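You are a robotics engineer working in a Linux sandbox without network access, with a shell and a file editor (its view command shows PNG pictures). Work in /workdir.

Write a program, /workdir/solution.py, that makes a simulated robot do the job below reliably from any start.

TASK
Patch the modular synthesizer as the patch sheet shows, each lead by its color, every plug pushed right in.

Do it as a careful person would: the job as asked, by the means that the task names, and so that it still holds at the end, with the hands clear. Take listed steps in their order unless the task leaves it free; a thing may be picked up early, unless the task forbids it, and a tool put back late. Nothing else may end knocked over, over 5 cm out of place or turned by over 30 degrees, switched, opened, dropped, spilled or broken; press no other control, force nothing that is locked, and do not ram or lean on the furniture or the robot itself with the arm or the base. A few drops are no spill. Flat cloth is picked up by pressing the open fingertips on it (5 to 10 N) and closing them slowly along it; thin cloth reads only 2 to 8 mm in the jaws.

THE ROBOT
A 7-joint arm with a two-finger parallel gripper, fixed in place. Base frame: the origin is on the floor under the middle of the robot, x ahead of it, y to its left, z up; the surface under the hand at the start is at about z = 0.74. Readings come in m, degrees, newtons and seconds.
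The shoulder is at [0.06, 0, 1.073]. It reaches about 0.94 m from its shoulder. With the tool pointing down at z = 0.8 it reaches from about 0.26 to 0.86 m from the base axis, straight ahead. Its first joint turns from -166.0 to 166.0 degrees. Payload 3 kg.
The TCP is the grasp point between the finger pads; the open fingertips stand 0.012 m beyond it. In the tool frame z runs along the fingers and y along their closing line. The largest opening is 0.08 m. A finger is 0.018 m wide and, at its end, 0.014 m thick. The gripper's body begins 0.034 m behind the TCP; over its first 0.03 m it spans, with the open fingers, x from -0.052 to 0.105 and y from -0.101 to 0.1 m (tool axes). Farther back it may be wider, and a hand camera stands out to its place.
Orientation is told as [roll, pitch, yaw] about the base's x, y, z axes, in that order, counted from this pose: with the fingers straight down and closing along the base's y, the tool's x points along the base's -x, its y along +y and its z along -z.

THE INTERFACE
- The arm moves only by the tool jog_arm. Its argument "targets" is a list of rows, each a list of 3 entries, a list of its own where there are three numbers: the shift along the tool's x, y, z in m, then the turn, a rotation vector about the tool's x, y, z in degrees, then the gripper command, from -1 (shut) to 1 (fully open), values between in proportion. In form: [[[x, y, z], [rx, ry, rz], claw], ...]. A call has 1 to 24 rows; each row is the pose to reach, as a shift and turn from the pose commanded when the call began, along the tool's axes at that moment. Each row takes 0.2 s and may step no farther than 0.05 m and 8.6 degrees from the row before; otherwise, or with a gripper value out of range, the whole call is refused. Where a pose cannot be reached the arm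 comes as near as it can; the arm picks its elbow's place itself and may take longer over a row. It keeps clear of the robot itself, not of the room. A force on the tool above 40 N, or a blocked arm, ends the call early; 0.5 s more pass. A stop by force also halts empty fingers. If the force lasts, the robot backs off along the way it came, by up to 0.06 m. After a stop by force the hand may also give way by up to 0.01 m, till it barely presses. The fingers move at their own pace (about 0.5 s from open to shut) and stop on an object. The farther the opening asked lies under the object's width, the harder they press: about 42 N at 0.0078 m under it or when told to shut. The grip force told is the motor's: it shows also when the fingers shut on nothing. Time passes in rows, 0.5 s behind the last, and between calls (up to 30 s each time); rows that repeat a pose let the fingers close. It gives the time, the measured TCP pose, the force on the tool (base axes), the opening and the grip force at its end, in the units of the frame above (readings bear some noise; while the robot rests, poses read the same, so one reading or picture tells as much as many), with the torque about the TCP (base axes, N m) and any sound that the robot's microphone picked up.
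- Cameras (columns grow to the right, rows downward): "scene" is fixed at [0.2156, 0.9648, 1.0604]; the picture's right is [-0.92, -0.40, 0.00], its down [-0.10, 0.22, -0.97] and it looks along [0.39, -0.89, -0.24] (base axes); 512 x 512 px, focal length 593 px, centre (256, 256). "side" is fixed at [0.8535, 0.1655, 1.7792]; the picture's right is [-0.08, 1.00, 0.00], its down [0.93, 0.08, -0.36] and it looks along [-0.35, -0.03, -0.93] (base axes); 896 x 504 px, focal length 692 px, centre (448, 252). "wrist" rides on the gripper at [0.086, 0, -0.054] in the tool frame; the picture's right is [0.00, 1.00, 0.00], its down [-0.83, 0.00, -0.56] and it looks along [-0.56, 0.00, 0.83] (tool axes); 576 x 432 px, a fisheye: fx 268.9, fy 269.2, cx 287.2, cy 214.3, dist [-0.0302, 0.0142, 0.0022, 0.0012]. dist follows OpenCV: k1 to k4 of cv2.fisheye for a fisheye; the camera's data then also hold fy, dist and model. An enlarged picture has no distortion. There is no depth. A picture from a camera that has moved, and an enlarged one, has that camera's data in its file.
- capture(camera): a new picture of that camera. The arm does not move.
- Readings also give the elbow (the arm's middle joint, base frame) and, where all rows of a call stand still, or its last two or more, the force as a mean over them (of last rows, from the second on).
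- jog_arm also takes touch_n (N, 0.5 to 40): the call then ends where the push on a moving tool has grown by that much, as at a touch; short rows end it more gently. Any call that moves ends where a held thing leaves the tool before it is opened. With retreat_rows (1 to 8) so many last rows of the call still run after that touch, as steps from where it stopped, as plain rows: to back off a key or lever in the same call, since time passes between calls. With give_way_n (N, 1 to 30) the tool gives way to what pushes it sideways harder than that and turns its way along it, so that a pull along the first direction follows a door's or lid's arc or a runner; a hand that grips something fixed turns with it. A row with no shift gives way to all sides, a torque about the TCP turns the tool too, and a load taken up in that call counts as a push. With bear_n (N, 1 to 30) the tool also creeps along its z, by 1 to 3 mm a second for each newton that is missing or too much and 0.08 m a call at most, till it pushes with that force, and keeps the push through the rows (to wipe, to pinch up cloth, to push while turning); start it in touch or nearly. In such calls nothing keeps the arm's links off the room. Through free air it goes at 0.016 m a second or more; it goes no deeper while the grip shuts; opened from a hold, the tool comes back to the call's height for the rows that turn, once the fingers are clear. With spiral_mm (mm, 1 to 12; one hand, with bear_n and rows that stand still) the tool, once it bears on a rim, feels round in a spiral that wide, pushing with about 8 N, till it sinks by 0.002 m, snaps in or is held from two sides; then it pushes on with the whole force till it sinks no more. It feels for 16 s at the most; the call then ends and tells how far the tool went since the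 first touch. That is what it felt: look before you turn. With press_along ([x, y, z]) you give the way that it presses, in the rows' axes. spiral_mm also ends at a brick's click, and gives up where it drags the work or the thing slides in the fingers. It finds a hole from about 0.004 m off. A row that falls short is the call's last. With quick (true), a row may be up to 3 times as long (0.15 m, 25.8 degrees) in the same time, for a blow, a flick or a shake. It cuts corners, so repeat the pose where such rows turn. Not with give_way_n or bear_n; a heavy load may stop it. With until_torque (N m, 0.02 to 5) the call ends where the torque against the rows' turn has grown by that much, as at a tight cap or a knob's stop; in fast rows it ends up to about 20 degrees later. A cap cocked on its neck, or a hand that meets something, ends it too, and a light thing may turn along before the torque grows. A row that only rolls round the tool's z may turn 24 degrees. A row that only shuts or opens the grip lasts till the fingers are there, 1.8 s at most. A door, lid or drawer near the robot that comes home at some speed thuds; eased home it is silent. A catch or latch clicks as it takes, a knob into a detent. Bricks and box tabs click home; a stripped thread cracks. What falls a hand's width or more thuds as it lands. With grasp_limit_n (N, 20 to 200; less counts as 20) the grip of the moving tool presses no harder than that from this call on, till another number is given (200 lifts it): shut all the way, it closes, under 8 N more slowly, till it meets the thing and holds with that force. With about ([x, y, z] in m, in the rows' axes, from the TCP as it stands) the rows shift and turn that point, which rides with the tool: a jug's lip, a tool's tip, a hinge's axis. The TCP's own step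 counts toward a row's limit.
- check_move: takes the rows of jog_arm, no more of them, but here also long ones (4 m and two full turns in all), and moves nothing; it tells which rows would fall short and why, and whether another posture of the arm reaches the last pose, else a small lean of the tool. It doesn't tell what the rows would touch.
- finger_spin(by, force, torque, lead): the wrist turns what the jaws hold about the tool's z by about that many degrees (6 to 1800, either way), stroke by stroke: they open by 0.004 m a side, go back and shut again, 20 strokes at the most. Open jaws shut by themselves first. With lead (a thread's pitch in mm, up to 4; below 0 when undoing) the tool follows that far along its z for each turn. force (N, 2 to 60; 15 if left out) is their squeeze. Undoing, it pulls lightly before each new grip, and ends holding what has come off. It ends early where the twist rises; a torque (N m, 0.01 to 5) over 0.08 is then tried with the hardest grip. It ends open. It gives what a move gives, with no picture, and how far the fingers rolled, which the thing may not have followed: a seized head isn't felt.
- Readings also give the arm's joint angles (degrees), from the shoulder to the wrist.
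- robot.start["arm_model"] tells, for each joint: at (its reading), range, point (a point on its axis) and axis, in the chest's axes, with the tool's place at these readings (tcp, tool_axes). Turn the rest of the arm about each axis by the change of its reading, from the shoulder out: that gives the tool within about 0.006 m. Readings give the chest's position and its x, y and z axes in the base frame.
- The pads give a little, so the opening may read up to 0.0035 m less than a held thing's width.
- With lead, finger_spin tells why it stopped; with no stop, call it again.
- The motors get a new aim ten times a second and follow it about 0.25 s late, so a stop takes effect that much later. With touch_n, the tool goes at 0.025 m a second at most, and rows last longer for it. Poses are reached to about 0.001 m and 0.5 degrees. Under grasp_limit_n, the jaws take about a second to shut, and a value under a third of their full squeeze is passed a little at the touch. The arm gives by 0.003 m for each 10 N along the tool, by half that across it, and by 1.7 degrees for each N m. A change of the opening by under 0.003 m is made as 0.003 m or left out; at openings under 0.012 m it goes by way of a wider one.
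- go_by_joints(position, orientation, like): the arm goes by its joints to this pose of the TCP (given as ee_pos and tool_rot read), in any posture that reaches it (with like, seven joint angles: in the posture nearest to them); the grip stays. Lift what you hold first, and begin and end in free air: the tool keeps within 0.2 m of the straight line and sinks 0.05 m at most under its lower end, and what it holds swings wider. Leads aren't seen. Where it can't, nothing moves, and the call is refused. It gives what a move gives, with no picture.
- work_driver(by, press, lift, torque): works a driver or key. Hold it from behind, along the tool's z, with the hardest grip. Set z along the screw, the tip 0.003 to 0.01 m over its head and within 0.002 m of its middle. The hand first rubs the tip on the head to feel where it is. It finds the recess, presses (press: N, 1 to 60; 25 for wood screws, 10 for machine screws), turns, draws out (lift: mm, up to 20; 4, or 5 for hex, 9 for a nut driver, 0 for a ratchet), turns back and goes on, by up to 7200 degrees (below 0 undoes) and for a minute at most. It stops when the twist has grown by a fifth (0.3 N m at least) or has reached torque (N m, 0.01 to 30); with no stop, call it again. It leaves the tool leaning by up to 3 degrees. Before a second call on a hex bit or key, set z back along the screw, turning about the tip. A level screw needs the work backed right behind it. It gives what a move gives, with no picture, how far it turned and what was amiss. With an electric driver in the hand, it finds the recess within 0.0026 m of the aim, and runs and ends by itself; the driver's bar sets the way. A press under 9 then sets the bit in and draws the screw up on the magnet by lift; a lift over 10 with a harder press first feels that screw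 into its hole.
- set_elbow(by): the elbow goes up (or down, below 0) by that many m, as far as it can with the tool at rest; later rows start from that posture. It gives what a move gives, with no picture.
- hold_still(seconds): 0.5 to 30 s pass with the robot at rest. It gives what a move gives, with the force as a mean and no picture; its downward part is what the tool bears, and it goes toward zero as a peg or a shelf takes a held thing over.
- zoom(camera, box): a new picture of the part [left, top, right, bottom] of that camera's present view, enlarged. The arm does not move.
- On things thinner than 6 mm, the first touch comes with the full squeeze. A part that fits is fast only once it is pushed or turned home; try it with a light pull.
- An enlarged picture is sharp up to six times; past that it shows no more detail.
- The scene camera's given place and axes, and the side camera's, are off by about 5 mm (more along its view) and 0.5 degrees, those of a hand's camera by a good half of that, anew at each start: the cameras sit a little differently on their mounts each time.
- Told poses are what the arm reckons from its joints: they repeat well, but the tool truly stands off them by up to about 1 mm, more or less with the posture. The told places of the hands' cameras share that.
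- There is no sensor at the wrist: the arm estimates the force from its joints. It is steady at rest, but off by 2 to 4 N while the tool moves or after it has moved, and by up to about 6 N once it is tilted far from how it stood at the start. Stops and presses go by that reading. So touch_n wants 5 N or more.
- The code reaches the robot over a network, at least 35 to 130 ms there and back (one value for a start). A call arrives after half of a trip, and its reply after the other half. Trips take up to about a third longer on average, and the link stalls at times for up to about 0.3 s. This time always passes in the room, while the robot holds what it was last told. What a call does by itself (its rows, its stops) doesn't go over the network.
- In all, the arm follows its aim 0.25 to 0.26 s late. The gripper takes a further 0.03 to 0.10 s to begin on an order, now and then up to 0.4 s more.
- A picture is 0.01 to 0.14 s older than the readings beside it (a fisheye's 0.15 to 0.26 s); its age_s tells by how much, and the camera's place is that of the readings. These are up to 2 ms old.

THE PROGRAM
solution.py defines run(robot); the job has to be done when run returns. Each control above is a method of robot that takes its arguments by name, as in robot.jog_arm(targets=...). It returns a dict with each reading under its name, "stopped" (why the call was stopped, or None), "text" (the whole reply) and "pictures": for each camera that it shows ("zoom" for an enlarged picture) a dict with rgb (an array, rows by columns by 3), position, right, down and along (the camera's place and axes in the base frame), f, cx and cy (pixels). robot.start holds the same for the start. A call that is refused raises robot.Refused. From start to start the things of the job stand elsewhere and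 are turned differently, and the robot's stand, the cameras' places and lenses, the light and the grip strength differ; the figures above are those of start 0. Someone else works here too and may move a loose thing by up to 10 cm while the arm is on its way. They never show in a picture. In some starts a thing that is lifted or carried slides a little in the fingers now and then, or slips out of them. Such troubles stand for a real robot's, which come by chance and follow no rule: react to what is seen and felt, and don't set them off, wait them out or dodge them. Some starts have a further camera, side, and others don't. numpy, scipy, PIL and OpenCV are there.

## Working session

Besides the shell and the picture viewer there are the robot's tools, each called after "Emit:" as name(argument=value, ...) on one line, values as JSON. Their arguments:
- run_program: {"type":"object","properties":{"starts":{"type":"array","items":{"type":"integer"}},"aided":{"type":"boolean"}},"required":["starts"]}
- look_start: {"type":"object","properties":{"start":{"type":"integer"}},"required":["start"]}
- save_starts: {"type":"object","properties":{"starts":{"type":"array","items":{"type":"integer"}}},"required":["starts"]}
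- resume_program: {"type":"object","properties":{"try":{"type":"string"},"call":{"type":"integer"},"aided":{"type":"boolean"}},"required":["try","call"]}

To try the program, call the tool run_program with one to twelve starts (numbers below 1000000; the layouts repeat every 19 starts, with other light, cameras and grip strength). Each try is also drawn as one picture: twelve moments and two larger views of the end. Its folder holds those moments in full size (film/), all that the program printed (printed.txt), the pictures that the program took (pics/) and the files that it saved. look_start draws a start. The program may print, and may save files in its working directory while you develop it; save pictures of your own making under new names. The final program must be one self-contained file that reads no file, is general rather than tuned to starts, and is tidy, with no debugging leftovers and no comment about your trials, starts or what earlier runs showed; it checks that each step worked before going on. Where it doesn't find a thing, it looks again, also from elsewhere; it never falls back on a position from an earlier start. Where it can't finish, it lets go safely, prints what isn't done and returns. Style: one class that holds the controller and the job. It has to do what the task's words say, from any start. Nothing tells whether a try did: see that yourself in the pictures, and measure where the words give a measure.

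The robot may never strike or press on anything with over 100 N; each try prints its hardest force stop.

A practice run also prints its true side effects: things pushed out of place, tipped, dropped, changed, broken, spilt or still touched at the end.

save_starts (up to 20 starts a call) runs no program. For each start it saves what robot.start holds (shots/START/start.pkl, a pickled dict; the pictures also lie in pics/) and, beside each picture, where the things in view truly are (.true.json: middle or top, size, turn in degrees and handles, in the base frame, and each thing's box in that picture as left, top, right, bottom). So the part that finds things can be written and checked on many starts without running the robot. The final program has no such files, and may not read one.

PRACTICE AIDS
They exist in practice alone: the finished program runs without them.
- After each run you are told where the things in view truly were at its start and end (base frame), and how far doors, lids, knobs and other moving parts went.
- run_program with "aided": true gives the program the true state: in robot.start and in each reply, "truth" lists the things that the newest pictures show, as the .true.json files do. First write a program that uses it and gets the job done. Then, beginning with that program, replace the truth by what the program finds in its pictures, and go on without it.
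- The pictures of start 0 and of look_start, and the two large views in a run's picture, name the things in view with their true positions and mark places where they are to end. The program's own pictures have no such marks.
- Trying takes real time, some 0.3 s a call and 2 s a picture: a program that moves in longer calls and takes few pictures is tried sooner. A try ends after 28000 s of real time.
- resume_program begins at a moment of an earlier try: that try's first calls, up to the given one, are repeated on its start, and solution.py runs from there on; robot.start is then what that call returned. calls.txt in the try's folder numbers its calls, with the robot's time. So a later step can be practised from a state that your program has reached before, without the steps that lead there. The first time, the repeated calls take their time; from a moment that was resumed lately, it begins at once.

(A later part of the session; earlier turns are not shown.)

View /workdir/runs/039_start57/film.png

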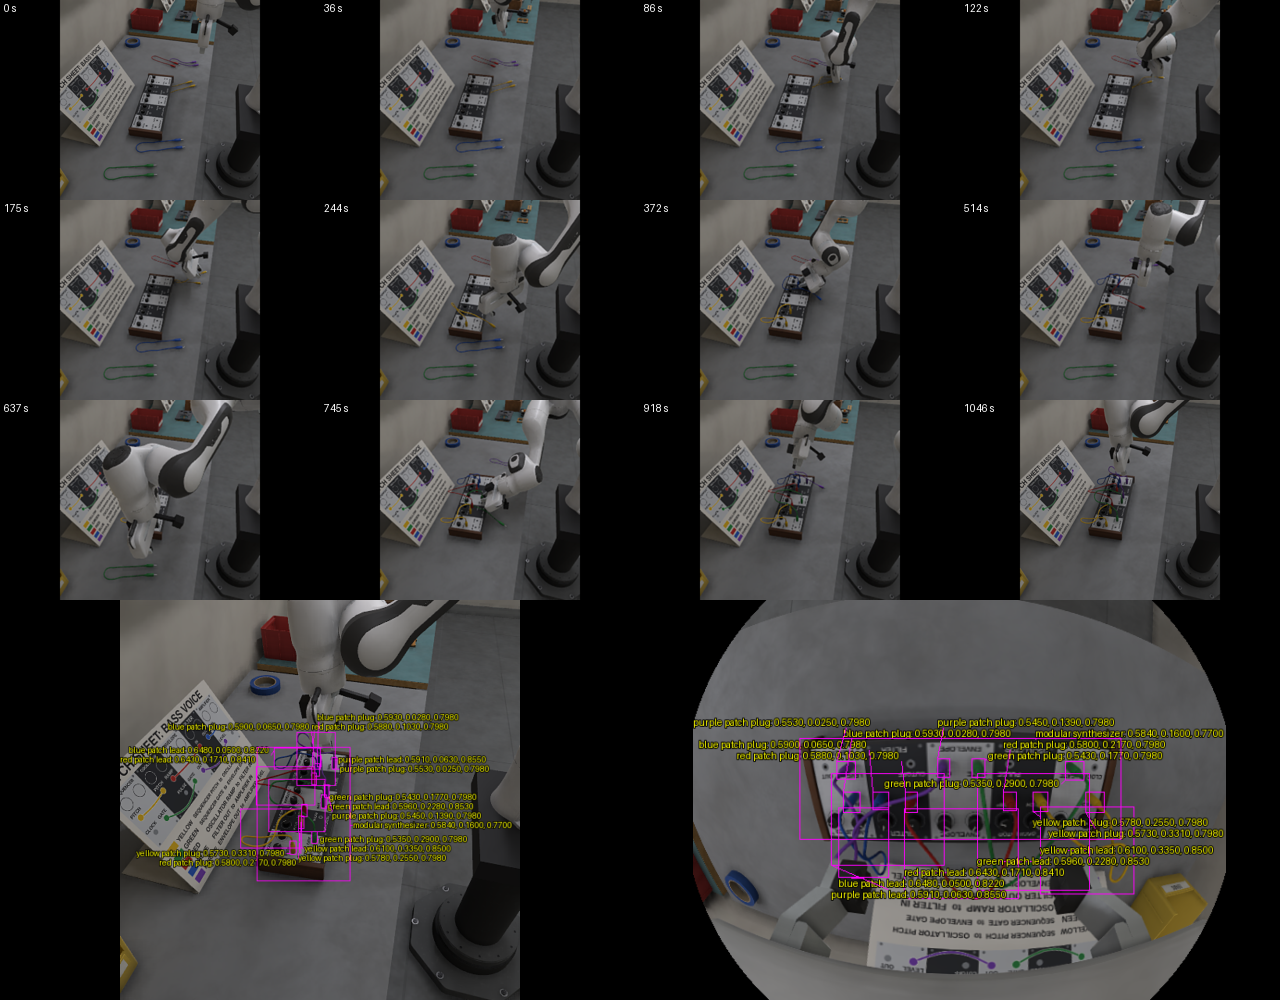

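```bash
cd /workdir && grep -v '^   \[' runs/039_start62/log.txt | grep -v '^plan_\|^fit_either' | cut -c1-170 | tail -75
```

```text
finish_lead ========== 
stands_in (('yellow', 'SEQUENCER PITCH'), -0.5) 
stands_in (('yellow', 'OSCILLATOR PITCH'), -0.27) 
stands_in (('blue', 'FILTER OUT'), -0.8) 
stands_in (('blue', 'AMPLIFIER IN'), -0.94) 
stands_in (('red', 'OSCILLATOR RAMP'), -0.69) 
stands_in (('red', 'FILTER IN'), -0.78) 
fit_panel (8, [8], [0.2782, 0.4182, 0.787, 0.9991], [0.9, -0.7, -0.6, 3.5, -2.4, 1.5, 0.0, -1.0, 0.1, -0.1, -0.2, 0.9, 0.1]) 
fit_panel (8, [8], [0.2782, 0.4182, 0.787, 0.9991], [0.9, -0.7, -0.6, 3.5, -2.4, 1.5, 0.0, -1.0, 0.1, -0.1, -0.2, 0.9, 0.1]) 
find_plugs ('green', ['[41, 347, -40] hd-26 tl1 cr0.48 ']) 
caught_at None 
reach_down (False, 0.012) 
take ('green', [0, -1, -26], '[40, 347, -41] hd-26 tl0', '') 
begin_lead ========== 
find_plugs ('green', ['[-30, 347, -40] hd-5 tl0 cr0.00 ', '[-10, 404, -40] hd-19 tl0 cr0.00 ']) 
caught_at None 
reach_down (True, 0.023) 
take ('green', [0, 44, -5], '[-29, 346, -41] hd-5 tl0', '') 
sight_hole ('ENVELOPE GATE', [0.1, 0.9, 0.0]) 
sight_tip True 
feel_for (True, [0, -45, 0]) 
push True 
plug_in (np.True_, True) 
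begin_lead ========== 
unfold True 
unfold True 
unfold False 
unfold False 
find_plugs ('green', ['[-158, 95, -35] hd-10 tl20 cr0.00 ']) 
reach_down (True, 0.023) 
take ('green', [0, 25, -10], '[-157, 94, -35] hd-10 tl20', '') 
sight_hole ('SEQUENCER GATE', [0.3, 0.6, 0.1]) 
sight_tip True 
feel_for (True, [0, -46, 0]) 
push True 
plug_in (np.True_, True) 
finish_lead ========== 
find_plugs ('purple', ['[-113, -440, -41] hd-3 tl0 cr0.00 ', '[-115, -478, -41] hd-3 tl0 cr0.00 ']) 
caught_at None 
reach_down (True, 0.023) 
take ('purple', [0, 45, -3], '[-112, -440, -41] hd-3 tl0', '') 
begin_lead TROUBLE the arm could not follow the way
find_plugs ('purple', ['[-115, -444, -40] hd-10 tl0 cr0.00 ', '[-38, -517, -36] hd-175 tl64 cr0.87 ']) 
caught_at None 
reach_down (True, 0.023) 
take ('purple', [0, 44, -10], '[-114, -445, -41] hd-10 tl0', '') 
sight_hole ('ENVELOPE OUT', [-0.3, 0.1, -0.1]) 
sight_tip True 
feel_for (True, [0, -45, 12]) 
push True 
plug_in (np.True_, True) 
begin_lead ========== 
unfold True 
find_plugs ('purple', ['[-124, -36, -30] hd32 tl30 cr0.00 ']) 
reach_down (True, 0.023) 
take ('purple', [0, 15, 32], '[-124, -37, -30] hd32 tl30', '') 
sight_hole ('AMPLIFIER LEVEL', [-0.3, 0.4, -0.1]) 
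sight_tip True 
feel_for (True, [0, -45, 0]) 
push False 
plug_in (True, True) 
finish_lead ========== 
unfold True 
stands_in (('yellow', 'SEQUENCER PITCH'), 0.65) 
stands_in (('yellow', 'OSCILLATOR PITCH'), 0.48) 
unfold True 
stands_in (('blue', 'FILTER OUT'), 0.11) 
stands_in (('blue', 'AMPLIFIER IN'), 0.16) 
stands_in (('red', 'OSCILLATOR RAMP'), 0.79) 
stands_in (('red', 'FILTER IN'), 0.31) 
stands_in (('green', 'ENVELOPE GATE'), 0.98) 
stands_in (('green', 'SEQUENCER GATE'), 0.77) 
stands_in (('purple', 'ENVELOPE OUT'), 0.72) 
stands_in (('purple', 'AMPLIFIER LEVEL'), 0.47) 
END 1283.0 cpu 36.496491682
```

```bash
cd /workdir && grep -v '^   \[' runs/039_start60/log.txt | grep -v '^plan_\|^fit_either' | cut -c1-170 | tail -45
```

```text
begin_lead ========== 
find_plugs ('green', ['[-86, 68, -24] hd6 tl46 cr0.00 ']) 
reach_down (True, 0.023) 
take ('green', [0, -1, 6], '[-87, 68, -24] hd7 tl46', '') 
sight_hole ('ENVELOPE GATE', [-0.6, 0.2, -0.3]) 
sight_tip True 
feel_for (True, [0, -45, 0]) 
push False 
plug_in (True, True) 
finish_lead ========== 
find_plugs ('purple', ['[-217, -395, -41] hd6 tl1 cr0.00 ', '[-221, -357, -41] hd6 tl1 cr0.00 ']) 
caught_at None 
reach_down (True, 0.023) 
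take ('purple', [0, 37, 6], '[-217, -395, -41] hd6 tl0', '') 
sight_hole ('AMPLIFIER LEVEL', [-0.5, 1.0, -0.3]) 
sight_tip True 
feel_for (True, [0, -52, 0]) 
push False 
plug_in (True, True) 
begin_lead ========== 
find_plugs ('purple', ['[-117, -129, -26] hd7 tl41 cr0.00 ']) 
reach_down (True, 0.023) 
take ('purple', [0, 4, 7], '[-117, -129, -26] hd7 tl41', '') 
sight_hole ('ENVELOPE OUT', [-0.4, 0.9, -0.2]) 
sight_tip True 
feel_for (True, [0, -45, 0]) 
rock True 
push False 
plug_in (True, True) 
finish_lead ========== 
stands_in (('yellow', 'OSCILLATOR PITCH'), -0.29) 
stands_in (('yellow', 'SEQUENCER PITCH'), -0.18) 
stands_in (('blue', 'FILTER OUT'), -0.2) 
stands_in (('blue', 'AMPLIFIER IN'), -0.13) 
stands_in (('red', 'OSCILLATOR RAMP'), -0.25) 
stands_in (('red', 'FILTER IN'), -0.14) 
stands_in (('green', 'SEQUENCER GATE'), -0.16) 
stands_in (('green', 'ENVELOPE GATE'), -0.47) 
stands_in (('purple', 'AMPLIFIER LEVEL'), 2.93) 
rock False 
push True 
press_home  
stands_in (('purple', 'AMPLIFIER LEVEL'), -0.19) 
stands_in (('purple', 'ENVELOPE OUT'), 0.17) 
END 1186.1 cpu 35.827412788
```

```bash
cd /workdir && cp -r src src_bak7
```

```text
(no output)
```

Emit:
run_program(starts=[64,65,66,67,68,69,70,71,72,73,74,75])

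```text
start 64: the program ran to its end; ended at 1007 s after 713 calls; force stops 0; side effects: none; picture: runs/040_start64/film.png
truly, at the start (base frame, m): yellow patch lead middle [0.671, -0.224, 0.743]; yellow patch plug middle [0.563, -0.22, 0.746], turned -82.0 degrees; yellow patch plug middle [0.568, -0.257, 0.746], turned -82.0 degrees; green patch lead middle [0.722, 0.382, 0.743]; green patch plug middle [0.616, 0.401, 0.746], turned -90.0 degrees; green patch plug middle [0.616, 0.363, 0.746], turned -90.0 degrees; red patch lead middle [0.67, -0.292, 0.743]; red patch plug middle [0.562, -0.296, 0.746], turned -78.0 degrees; red patch plug middle [0.57, -0.333, 0.746], turned -78.0 degrees; blue patch lead middle [0.668, 0.278, 0.743]; blue patch plug middle [0.568, 0.236, 0.746], turned -57.0 degrees; blue patch plug middle [0.588, 0.204, 0.746], turned -57.0 degrees; purple patch lead middle [0.785, -0.372, 0.743]; purple patch plug middle [0.68, -0.398, 0.746], turned -66.0 degrees; purple patch plug middle [0.696, -0.433, 0.746], turned -66.0 degrees
truly, at the end (base frame, m): yellow patch lead middle [0.841, 0.147, 0.844]; yellow patch plug middle [0.777, 0.187, 0.798], turned -136.0 degrees; yellow patch plug middle [0.778, 0.111, 0.798], turned -90.0 degrees; green patch lead middle [0.794, 0.081, 0.855]; green patch plug middle [0.738, 0.149, 0.798], turned -174.0 degrees; green patch plug middle [0.739, 0.035, 0.798], turned -89.0 degrees; red patch lead middle [0.84, 0.013, 0.842]; red patch plug middle [0.779, 0.073, 0.798], turned -158.0 degrees; red patch plug middle [0.781, -0.041, 0.798], turned -89.0 degrees; blue patch lead middle [0.84, -0.083, 0.829]; blue patch plug middle [0.781, -0.079, 0.798], turned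 -84.0 degrees; blue patch plug middle [0.782, -0.117, 0.798], turned 25.0 degrees; purple patch lead middle [0.781, -0.074, 0.848]; purple patch plug middle [0.742, -0.117, 0.798], turned -88.0 degrees; purple patch plug middle [0.74, -0.003, 0.798], turned 95.0 degrees; modular synthesizer middle [0.78, 0.016, 0.77], turned -89.0 degrees
All leads are patched.

start 65: the program ran to its end; ended at 737 s after 533 calls; force stops 0; side effects: none; picture: runs/040_start65/film.png
truly, at the start (base frame, m): yellow patch lead middle [0.455, 0.323, 0.743]; yellow patch plug middle [0.386, 0.241, 0.746], turned -30.0 degrees; yellow patch plug middle [0.418, 0.222, 0.746], turned -30.0 degrees; green patch lead middle [0.021, 0.753, 0.743]; green patch plug middle [-0.034, 0.66, 0.746], turned -21.0 degrees; green patch plug middle [0.002, 0.646, 0.746], turned -21.0 degrees; red patch lead middle [0.542, 0.142, 0.743]; red patch plug middle [0.445, 0.095, 0.746], turned -54.0 degrees; red patch plug middle [0.467, 0.064, 0.746], turned -54.0 degrees; blue patch lead middle [0.091, 0.626, 0.743]; blue patch plug middle [0.042, 0.529, 0.746], turned -17.0 degrees; blue patch plug middle [0.079, 0.518, 0.746], turned -17.0 degrees; purple patch lead middle [0.723, 0.143, 0.743]; purple patch plug middle [0.617, 0.123, 0.746], turned -69.0 degrees; purple patch plug middle [0.63, 0.088, 0.746], turned -69.0 degrees
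truly, at the end (base frame, m): yellow patch lead middle [0.456, 0.324, 0.743]; yellow patch plug middle [0.386, 0.241, 0.746], turned -30.0 degrees; yellow patch plug middle [0.418, 0.222, 0.746], turned -30.0 degrees; green patch lead middle [0.335, 0.537, 0.841]; green patch plug middle [0.25, 0.537, 0.798], turned -147.0 degrees; green patch plug middle [0.336, 0.462, 0.798], turned -16.0 degrees; red patch lead middle [0.411, 0.526, 0.832]; red patch plug middle [0.334, 0.517, 0.798], turned -41.0 degrees; red patch plug middle [0.419, 0.441, 0.798], turned 59.0 degrees; blue patch lead middle [0.489, 0.456, 0.826]; blue patch plug middle [0.447, 0.416, 0.798], turned -38.0 degrees; blue patch plug middle [0.476, 0.391, 0.799], turned 64.0 degrees; purple patch lead middle [0.442, 0.449, 0.849]; purple patch plug middle [0.364, 0.436, 0.798], turned -29.0 degrees; purple patch plug middle [0.449, 0.361, 0.798], turned 13.0 degrees; modular synthesizer middle [0.376, 0.479, 0.77], turned -42.0 degrees
All leads are patched.

start 66: the program ran to its end; ended at 1169 s after 836 calls; force stops 1, the hardest at 40 N; side effects: none; picture: runs/040_start66/film.png
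truly, at the start (base frame, m): yellow patch lead middle [0.597, 0.228, 0.743]; yellow patch plug middle [0.518, 0.154, 0.746], turned -37.0 degrees; yellow patch plug middle [0.548, 0.131, 0.746], turned -37.0 degrees; green patch lead middle [0.194, 0.667, 0.744]; green patch plug middle [0.086, 0.648, 0.746], turned -71.0 degrees; green patch plug middle [0.102, 0.614, 0.746], turned -69.0 degrees; red patch lead middle [0.766, 0.178, 0.744]; red patch plug middle [0.658, 0.178, 0.746], turned -80.0 degrees; red patch plug middle [0.664, 0.14, 0.746], turned -77.0 degrees; blue patch lead middle [0.251, 0.66, 0.744]; blue patch plug middle [0.18, 0.578, 0.746], turned -32.0 degrees; blue patch plug middle [0.207, 0.561, 0.746], turned -33.0 degrees; purple patch lead middle [0.731, 0.118, 0.743]; purple patch plug middle [0.644, 0.052, 0.746], turned -43.0 degrees; purple patch plug middle [0.673, 0.028, 0.746], turned -43.0 degrees; modular synthesizer middle [0.412, 0.414, 0.77], turned -62.0 degrees
truly, at the end (base frame, m): yellow patch lead middle [0.406, 0.548, 0.831]; yellow patch plug middle [0.331, 0.564, 0.798], turned -163.0 degrees; yellow patch plug middle [0.367, 0.497, 0.798], turned -63.0 degrees; green patch lead middle [0.393, 0.482, 0.859]; green patch plug middle [0.368, 0.411, 0.798], turned 118.0 degrees; green patch plug middle [0.314, 0.511, 0.798], turned 31.0 degrees; red patch lead middle [0.467, 0.438, 0.839]; red patch plug middle [0.385, 0.464, 0.798], turned -150.0 degrees; red patch plug middle [0.44, 0.364, 0.798], turned -62.0 degrees; blue patch lead middle [0.518, 0.35, 0.846]; blue patch plug middle [0.458, 0.33, 0.798], turned -58.0 degrees; blue patch plug middle [0.476, 0.297, 0.798], turned 28.0 degrees; purple patch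 lead middle [0.454, 0.359, 0.842]; purple patch plug middle [0.386, 0.378, 0.798], turned -126.0 degrees; purple patch plug middle [0.441, 0.278, 0.798], turned -61.0 degrees; modular synthesizer middle [0.412, 0.414, 0.77], turned -62.0 degrees
All leads are patched.

start 67: the program ran to its end; ended at 953 s after 722 calls; force stops 0; side effects: none; picture: runs/040_start67/film.png
truly, at the start (base frame, m): yellow patch lead middle [0.461, 0.369, 0.743]; yellow patch plug middle [0.358, 0.337, 0.746], turned -63.0 degrees; yellow patch plug middle [0.375, 0.303, 0.746], turned -63.0 degrees; green patch lead middle [0.048, 0.76, 0.743]; green patch plug middle [-0.062, 0.757, 0.746], turned -80.0 degrees; green patch plug middle [-0.05, 0.721, 0.746], turned -77.0 degrees; red patch lead middle [0.502, 0.288, 0.743]; red patch plug middle [0.397, 0.26, 0.746], turned -65.0 degrees; red patch plug middle [0.413, 0.226, 0.746], turned -65.0 degrees; blue patch lead middle [0.127, 0.714, 0.743]; blue patch plug middle [0.036, 0.655, 0.746], turned -51.0 degrees; blue patch plug middle [0.059, 0.632, 0.746], turned -47.0 degrees; purple patch lead middle [0.596, 0.204, 0.743]; purple patch plug middle [0.488, 0.204, 0.746], turned -80.0 degrees; purple patch plug middle [0.494, 0.167, 0.746], turned -80.0 degrees; modular synthesizer middle [0.33, 0.58, 0.77], turned -54.0 degrees
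truly, at the end (base frame, m): yellow patch lead middle [0.306, 0.712, 0.828]; yellow patch plug middle [0.229, 0.718, 0.798], turned -150.0 degrees; yellow patch plug middle [0.274, 0.657, 0.798], turned -58.0 degrees; green patch lead middle [0.292, 0.659, 0.852]; green patch plug middle [0.22, 0.664, 0.798], turned -54.0 degrees; green patch plug middle [0.287, 0.572, 0.798], turned 66.0 degrees; red patch lead middle [0.379, 0.6, 0.826]; red patch plug middle [0.297, 0.626, 0.798], turned 174.0 degrees; red patch plug middle [0.364, 0.534, 0.798], turned -54.0 degrees; blue patch lead middle [0.449, 0.516, 0.827]; blue patch plug middle [0.386, 0.503, 0.798], turned 174.0 degrees; blue patch plug middle [0.409, 0.473, 0.798], turned -56.0 degrees; purple patch lead middle [0.385, 0.535, 0.849]; purple patch plug middle [0.309, 0.541, 0.798], turned -53.0 degrees; purple patch plug middle [0.376, 0.449, 0.798], turned 36.0 degrees; modular synthesizer middle [0.33, 0.58, 0.77], turned -54.0 degrees
All leads are patched.

start 68: the program ran to its end; ended at 551 s after 416 calls; force stops 0; side effects: none; picture: runs/040_start68/film.png
truly, at the start (base frame, m): yellow patch lead middle [0.674, 0.4, 0.743]; yellow patch plug middle [0.61, 0.313, 0.746], turned -27.0 degrees; yellow patch plug middle [0.644, 0.296, 0.746], turned -27.0 degrees; green patch lead middle [0.282, 0.741, 0.743]; green patch plug middle [0.174, 0.741, 0.746], turned -80.0 degrees; green patch plug middle [0.181, 0.703, 0.746], turned -80.0 degrees; red patch lead middle [0.664, 0.225, 0.743]; red patch plug middle [0.556, 0.215, 0.746], turned -75.0 degrees; red patch plug middle [0.566, 0.179, 0.746], turned -75.0 degrees; blue patch lead middle [0.325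, 0.633, 0.743]; blue patch plug middle [0.229, 0.582, 0.746], turned -52.0 degrees; blue patch plug middle [0.253, 0.552, 0.746], turned -52.0 degrees; purple patch lead middle [0.71, 0.133, 0.743]; purple patch plug middle [0.602, 0.128, 0.746], turned -77.0 degrees; purple patch plug middle [0.61, 0.091, 0.746], turned -77.0 degrees
truly, at the end (base frame, m): yellow patch lead middle [0.717, 0.367, 0.743]; yellow patch plug middle [0.618, 0.316, 0.746], turned -57.0 degrees; yellow patch plug middle [0.643, 0.294, 0.746], turned -54.0 degrees; green patch lead middle [0.282, 0.741, 0.743]; green patch plug middle [0.174, 0.741, 0.746], turned -80.0 degrees; green patch plug middle [0.181, 0.703, 0.746], turned -80.0 degrees; red patch lead middle [0.664, 0.225, 0.743]; red patch plug middle [0.556, 0.215, 0.746], turned -75.0 degrees; red patch plug middle [0.566, 0.179, 0.746], turned -75.0 degrees; blue patch lead middle [0.533, 0.325, 0.744]; blue patch plug middle [0.414, 0.332, 0.748], turned -103.0 degrees; blue patch plug middle [0.493, 0.225, 0.746], turned -52.0 degrees; purple patch lead middle [0.71, 0.133, 0.743]; purple patch plug middle [0.602, 0.128, 0.746], turned -77.0 degrees; purple patch plug middle [0.61, 0.091, 0.746], turned -77.0 degrees; modular synthesizer middle [0.474, 0.559, 0.77], turned -57.0 degrees
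blue lead: the lead did not come along
blue lead: the fingers did not get the cheek of the case
blue lead: no way was found to take its cable
blue lead: the fingers did not get the cheek of the case
blue lead: the fingers did not get the cheek of the case
blue lead: no way was found to take its cable
blue lead: the fingers did not get the cheek of the case
yellow lead: the fingers did not get the cheek of the case

start 69: the program ran to its end; ended at 1209 s after 901 calls; force stops 0; side effects: none; picture: runs/040_start69/film.png
truly, at the start (base frame, m): yellow patch lead middle [0.692, 0.234, 0.743]; yellow patch plug middle [0.59, 0.201, 0.746], turned -62.0 degrees; yellow patch plug middle [0.607, 0.167, 0.746], turned -62.0 degrees; green patch lead middle [0.159, 0.773, 0.743]; green patch plug middle [0.108, 0.678, 0.746], turned -18.0 degrees; green patch plug middle [0.144, 0.666, 0.746], turned -18.0 degrees; red patch lead middle [0.768, 0.196, 0.743]; red patch plug middle [0.669, 0.152, 0.746], turned -55.0 degrees; red patch plug middle [0.692, 0.121, 0.746], turned -56.0 degrees; blue patch lead middle [0.251, 0.508, 0.743]; blue patch plug middle [0.183, 0.424, 0.746], turned -29.0 degrees; blue patch plug middle [0.216, 0.405, 0.746], turned -29.0 degrees; purple patch lead middle [0.687, 0.102, 0.743]; purple patch plug middle [0.604, 0.033, 0.746], turned -40.0 degrees; purple patch plug middle [0.633, 0.009, 0.746], turned -40.0 degrees; modular synthesizer middle [0.418, 0.423, 0.77], turned -52.0 degrees
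truly, at the end (base frame, m): yellow patch lead middle [0.4, 0.57, 0.841]; yellow patch plug middle [0.325, 0.564, 0.798], turned -124.0 degrees; yellow patch plug middle [0.372, 0.504, 0.798], turned -52.0 degrees; green patch lead middle [0.403, 0.491, 0.853]; green patch plug middle [0.317, 0.509, 0.798], turned -156.0 degrees; green patch plug middle [0.388, 0.42, 0.798], turned -51.0 degrees; red patch lead middle [0.48, 0.465, 0.839]; red patch plug middle [0.396, 0.474, 0.798], turned -106.0 degrees; red patch plug middle [0.466, 0.384, 0.798], turned -41.0 degrees; blue patch lead middle [0.538, 0.392, 0.844]; blue patch plug middle [0.489, 0.355, 0.798], turned -81.0 degrees; blue patch plug middle [0.513, 0.325, 0.798], turned -57.0 degrees; purple patch lead middle [0.495, 0.368, 0.856]; purple patch plug middle [0.411, 0.39, 0.798], turned -137.0 degrees; purple patch plug middle [0.481, 0.3, 0.798], turned -51.0 degrees; modular synthesizer middle [0.431, 0.429, 0.77], turned -52.0 degrees
All leads are patched.

start 70: the program ran to its end; ended at 1178 s after 859 calls; force stops 0; side effects: none; picture: runs/040_start70/film.png
truly, at the start (base frame, m): yellow patch lead middle [0.406, 0.302, 0.743]; yellow patch plug middle [0.345, 0.213, 0.746], turned -24.0 degrees; yellow patch plug middle [0.38, 0.198, 0.746], turned -24.0 degrees; green patch lead middle [0.057, 0.693, 0.743]; green patch plug middle [-0.031, 0.631, 0.746], turned -45.0 degrees; green patch plug middle [-0.005, 0.604, 0.746], turned -45.0 degrees; red patch lead middle [0.475, 0.189, 0.743]; red patch plug middle [0.408, 0.104, 0.746], turned -29.0 degrees; red patch plug middle [0.441, 0.086, 0.746], turned -29.0 degrees; blue patch lead middle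 [0.071, 0.548, 0.743]; blue patch plug middle [-0.01, 0.476, 0.746], turned -38.0 degrees; blue patch plug middle [0.02, 0.452, 0.746], turned -38.0 degrees; purple patch lead middle [0.677, 0.155, 0.743]; purple patch plug middle [0.571, 0.134, 0.746], turned -69.0 degrees; purple patch plug middle [0.584, 0.099, 0.746], turned -69.0 degrees; modular synthesizer middle [0.341, 0.43, 0.77], turned -39.0 degrees
truly, at the end (base frame, m): yellow patch lead middle [0.262, 0.567, 0.853]; yellow patch plug middle [0.264, 0.492, 0.798], turned 6.0 degrees; yellow patch plug middle [0.206, 0.542, 0.798], turned -34.0 degrees; green patch lead middle [0.288, 0.499, 0.851]; green patch plug middle [0.209, 0.486, 0.798], turned -40.0 degrees; green patch plug middle [0.296, 0.413, 0.798], turned 10.0 degrees; red patch lead middle [0.379, 0.474, 0.84]; red patch plug middle [0.293, 0.468, 0.798], turned -111.0 degrees; red patch plug middle [0.38, 0.394, 0.798], turned -40.0 degrees; blue patch lead middle [0.446, 0.411, 0.823]; blue patch plug middle [0.409, 0.37, 0.798], turned -38.0 degrees; blue patch plug middle [0.438, 0.345, 0.798], turned 102.0 degrees; purple patch lead middle [0.403, 0.401, 0.848]; purple patch plug middle [0.325, 0.388, 0.798], turned -39.0 degrees; purple patch plug middle [0.412, 0.315, 0.798], turned 36.0 degrees; modular synthesizer middle [0.336, 0.431, 0.77], turned -40.0 degrees
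All leads are patched.

start 71: the program ran to its end; ended at 1219 s after 858 calls; force stops 0; side effects: none; picture: runs/040_start71/film.png
truly, at the start (base frame, m): yellow patch lead middle [0.586, 0.302, 0.743]; yellow patch plug middle [0.483, 0.269, 0.746], turned -63.0 degrees; yellow patch plug middle [0.501, 0.236, 0.746], turned -63.0 degrees; green patch lead middle [-0.011, 0.712, 0.743]; green patch plug middle [-0.084, 0.633, 0.746], turned -33.0 degrees; green patch plug middle [-0.052, 0.612, 0.746], turned -33.0 degrees; red patch lead middle [0.405, 0.208, 0.743]; red patch plug middle [0.33, 0.13, 0.746], turned -34.0 degrees; red patch plug middle [0.361, 0.109, 0.746], turned -34.0 degrees; blue patch lead middle [0.069, 0.523, 0.743]; blue patch plug middle [0.06, 0.469, 0.746], turned -68.0 degrees; blue patch plug middle [0.074, 0.434, 0.746], turned -68.0 degrees; purple patch lead middle [0.573, 0.113, 0.743]; purple patch plug middle [0.47, 0.08, 0.746], turned -62.0 degrees; purple patch plug middle [0.488, 0.046, 0.746], turned -62.0 degrees; modular synthesizer middle [0.274, 0.422, 0.77], turned -45.0 degrees
truly, at the end (base frame, m): yellow patch lead middle [0.226, 0.558, 0.847]; yellow patch plug middle [0.154, 0.543, 0.798], turned -109.0 degrees; yellow patch plug middle [0.207, 0.489, 0.798], turned -35.0 degrees; green patch lead middle [0.238, 0.483, 0.86]; green patch plug middle [0.152, 0.488, 0.798], turned -132.0 degrees; green patch plug middle [0.233, 0.407, 0.798], turned -45.0 degrees; red patch lead middle [0.319, 0.46, 0.854]; red patch plug middle [0.234, 0.462, 0.798], turned -112.0 degrees; red patch plug middle [0.315, 0.381, 0.798], turned -45.0 degrees; blue patch lead middle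 [0.302, 0.36, 0.804]; blue patch plug middle [0.341, 0.354, 0.798], turned -44.0 degrees; blue patch plug middle [0.368, 0.327, 0.798], turned 27.0 degrees; purple patch lead middle [0.338, 0.385, 0.854]; purple patch plug middle [0.259, 0.38, 0.799], turned -45.0 degrees; purple patch plug middle [0.34, 0.299, 0.798], turned 17.0 degrees; modular synthesizer middle [0.274, 0.422, 0.77], turned -45.0 degrees
All leads are patched.

start 72: the program ran to its end; ended at 1744 s after 1295 calls; force stops 1, the hardest at 40 N; side effects: none; picture: runs/040_start72/film.png
truly, at the start (base frame, m): yellow patch lead middle [0.633, 0.192, 0.743]; yellow patch plug middle [0.525, 0.189, 0.746], turned -78.0 degrees; yellow patch plug middle [0.533, 0.152, 0.746], turned -78.0 degrees; green patch lead middle [0.204, 0.699, 0.743]; green patch plug middle [0.107, 0.651, 0.746], turned -54.0 degrees; green patch plug middle [0.13, 0.621, 0.746], turned -54.0 degrees; red patch lead middle [0.778, 0.23, 0.744]; red patch plug middle [0.673, 0.206, 0.746], turned -66.0 degrees; red patch plug middle [0.687, 0.17, 0.746], turned -65.0 degrees; blue patch lead middle [0.277, 0.599, 0.743]; blue patch plug middle [0.182, 0.559, 0.746], turned -68.0 degrees; blue patch plug middle [0.196, 0.523, 0.746], turned -68.0 degrees; purple patch lead middle [0.788, 0.248, 0.745]; purple patch plug middle [0.746, 0.143, 0.746], turned -12.0 degrees; purple patch plug middle [0.792, 0.144, 0.746], turned -10.0 degrees; modular synthesizer middle [0.507, 0.508, 0.77], turned -38.0 degrees
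truly, at the end (base frame, m): yellow patch lead middle [0.425, 0.642, 0.827]; yellow patch plug middle [0.372, 0.613, 0.798], turned -34.0 degrees; yellow patch plug middle [0.432, 0.566, 0.798], turned 85.0 degrees; green patch lead middle [0.451, 0.573, 0.86]; green patch plug middle [0.377, 0.558, 0.798], turned -38.0 degrees; green patch plug middle [0.467, 0.488, 0.798], turned 32.0 degrees; red patch lead middle [0.541, 0.555, 0.855]; red patch plug middle [0.462, 0.543, 0.798], turned -61.0 degrees; red patch plug middle [0.552, 0.473, 0.798], turned -26.0 degrees; blue patch lead middle [0.614, 0.496, 0.827]; blue patch plug middle [0.582, 0.45, 0.798], turned -40.0 degrees; blue patch plug middle [0.611, 0.426, 0.798], turned -43.0 degrees; purple patch lead middle [0.569, 0.469, 0.858]; purple patch plug middle [0.497, 0.465, 0.798], turned 142.0 degrees; purple patch plug middle [0.587, 0.395, 0.798], turned 98.0 degrees; modular synthesizer middle [0.507, 0.508, 0.77], turned -38.0 degrees
purple lead: the plug was no longer where it had been
purple lead: the plug was no longer where it had been
purple lead: the plug was no longer where it had been
purple lead: the plug was no longer where it had been
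purple lead: no way was found to take its cable
purple lead: the plug was no longer where it had been
All leads are patched.

start 73: the program ran to its end; ended at 1639 s after 1240 calls; force stops 0; side effects: none; picture: runs/040_start73/film.png
truly, at the start (base frame, m): yellow patch lead middle [0.642, 0.22, 0.743]; yellow patch plug middle [0.553, 0.159, 0.746], turned -46.0 degrees; yellow patch plug middle [0.579, 0.132, 0.746], turned -46.0 degrees; green patch lead middle [0.161, 0.628, 0.744]; green patch plug middle [0.068, 0.571, 0.746], turned -47.0 degrees; green patch plug middle [0.096, 0.543, 0.746], turned -49.0 degrees; red patch lead middle [0.564, 0.111, 0.743]; red patch plug middle [0.47, 0.067, 0.746], turned -17.0 degrees; red patch plug middle [0.507, 0.056, 0.746], turned -17.0 degrees; blue patch lead middle [0.154, 0.567, 0.743]; blue patch plug middle [0.108, 0.469, 0.746], turned -16.0 degrees; blue patch plug middle [0.144, 0.459, 0.746], turned -15.0 degrees; purple patch lead middle [0.723, 0.054, 0.743]; purple patch plug middle [0.625, 0.008, 0.746], turned -55.0 degrees; purple patch plug middle [0.647, -0.023, 0.746], turned -55.0 degrees; modular synthesizer middle [0.403, 0.361, 0.77], turned -65.0 degrees
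truly, at the end (base frame, m): yellow patch lead middle [0.403, 0.496, 0.836]; yellow patch plug middle [0.362, 0.447, 0.798], turned -52.0 degrees; yellow patch plug middle [0.33, 0.516, 0.798], turned 87.0 degrees; green patch lead middle [0.386, 0.422, 0.851]; green patch plug middle [0.31, 0.464, 0.798], turned 158.0 degrees; green patch plug middle [0.358, 0.361, 0.798], turned -65.0 degrees; red patch lead middle [0.38, 0.328, 0.821]; red patch plug middle [0.378, 0.413, 0.798], turned 157.0 degrees; red patch plug middle [0.427, 0.309, 0.798], turned -63.0 degrees; blue patch lead middle [0.507, 0.288, 0.851]; blue patch plug middle [0.443, 0.275, 0.798], turned -60.0 degrees; blue patch plug middle [0.459, 0.24, 0.798], turned -28.0 degrees; purple patch lead middle [0.45, 0.285, 0.861]; purple patch plug middle [0.374, 0.327, 0.798], turned -153.0 degrees; purple patch plug middle [0.423, 0.224, 0.798], turned -76.0 degrees; modular synthesizer middle [0.402, 0.361, 0.77], turned -65.0 degrees
All leads are patched.

start 74: the program ran to its end; ended at 1963 s after 1465 calls; force stops 0; side effects: none; picture: runs/040_start74/film.png
truly, at the start (base frame, m): yellow patch lead middle [0.631, 0.44, 0.743]; yellow patch plug middle [0.583, 0.343, 0.746], turned -16.0 degrees; yellow patch plug middle [0.62, 0.333, 0.746], turned -16.0 degrees; green patch lead middle [0.225, 0.797, 0.743]; green patch plug middle [0.117, 0.802, 0.746], turned -83.0 degrees; green patch plug middle [0.122, 0.764, 0.746], turned -83.0 degrees; red patch lead middle [0.609, 0.293, 0.743]; red patch plug middle [0.518, 0.231, 0.746], turned -28.0 degrees; red patch plug middle [0.551, 0.214, 0.746], turned -28.0 degrees; blue patch lead middle [0.251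, 0.624, 0.743]; blue patch plug middle [0.165, 0.559, 0.746], turned -43.0 degrees; blue patch plug middle [0.192, 0.533, 0.746], turned -43.0 degrees; purple patch lead middle [0.787, 0.319, 0.743]; purple patch plug middle [0.699, 0.256, 0.746], turned -44.0 degrees; purple patch plug middle [0.727, 0.229, 0.746], turned -44.0 degrees
truly, at the end (base frame, m): yellow patch lead middle [0.378, 0.711, 0.851]; yellow patch plug middle [0.338, 0.698, 0.798], turned -88.0 degrees; yellow patch plug middle [0.392, 0.645, 0.798], turned -48.0 degrees; green patch lead middle [0.411, 0.641, 0.856]; green patch plug middle [0.337, 0.643, 0.797], turned 91.0 degrees; green patch plug middle [0.418, 0.563, 0.798], turned 88.0 degrees; red patch lead middle [0.512, 0.594, 0.851]; red patch plug middle [0.419, 0.618, 0.798], turned -130.0 degrees; red patch plug middle [0.5, 0.539, 0.798], turned -44.0 degrees; blue patch lead middle [0.575, 0.554, 0.845]; blue patch plug middle [0.527, 0.512, 0.798], turned -41.0 degrees; blue patch plug middle [0.555, 0.485, 0.798], turned -51.0 degrees; purple patch lead middle [0.53, 0.533, 0.857]; purple patch plug middle [0.445, 0.537, 0.798], turned -139.0 degrees; purple patch plug middle [0.526, 0.457, 0.798], turned -44.0 degrees; modular synthesizer middle [0.46, 0.579, 0.77], turned -44.0 degrees
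yellow lead: the lead did not come along
yellow lead: the lead did not come along
yellow lead: no way was found to take its cable
yellow lead: the plug did not find its jack
green lead: the plug did not find its jack
All leads are patched.

start 75: the program ran to its end; ended at 1144 s after 842 calls; force stops 0; side effects: none; picture: runs/040_start75/film.png
truly, at the start (base frame, m): yellow patch lead middle [0.593, 0.306, 0.743]; yellow patch plug middle [0.509, 0.237, 0.746], turned -41.0 degrees; yellow patch plug middle [0.538, 0.212, 0.746], turned -41.0 degrees; green patch lead middle [0.091, 0.771, 0.743]; green patch plug middle [0.018, 0.692, 0.746], turned -33.0 degrees; green patch plug middle [0.05, 0.671, 0.746], turned -33.0 degrees; red patch lead middle [0.571, 0.203, 0.743]; red patch plug middle [0.477, 0.147, 0.746], turned -47.0 degrees; red patch plug middle [0.503, 0.12, 0.746], turned -47.0 degrees; blue patch lead middle [0.095, 0.59, 0.743]; blue patch plug middle [-0.002, 0.543, 0.746], turned -54.0 degrees; blue patch plug middle [0.02, 0.512, 0.746], turned -54.0 degrees; purple patch lead middle [0.665, 0.223, 0.743]; purple patch plug middle [0.579, 0.159, 0.746], turned -44.0 degrees; purple patch plug middle [0.606, 0.132, 0.746], turned -44.0 degrees; modular synthesizer middle [0.346, 0.45, 0.77], turned -32.0 degrees
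truly, at the end (base frame, m): yellow patch lead middle [0.262, 0.576, 0.843]; yellow patch plug middle [0.201, 0.54, 0.798], turned -29.0 degrees; yellow patch plug middle [0.266, 0.5, 0.798], turned 34.0 degrees; green patch lead middle [0.287, 0.503, 0.867]; green patch plug middle [0.212, 0.486, 0.798], turned -43.0 degrees; green patch plug middle [0.309, 0.426, 0.798], turned 9.0 degrees; red patch lead middle [0.383, 0.498, 0.837]; red patch plug middle [0.298, 0.48, 0.798], turned -103.0 degrees; red patch plug middle [0.395, 0.42, 0.798], turned -32.0 degrees; blue patch lead middle [0.47, 0.441, 0.822]; blue patch plug middle [0.427, 0.4, 0.798], turned -30.0 degrees; blue patch plug middle [0.459, 0.38, 0.798], turned 104.0 degrees; purple patch lead middle [0.412, 0.429, 0.854]; purple patch plug middle [0.341, 0.406, 0.798], turned -31.0 degrees; purple patch plug middle [0.438, 0.346, 0.798], turned 73.0 degrees; modular synthesizer middle [0.346, 0.45, 0.77], turned -32.0 degrees
All leads are patched.
```

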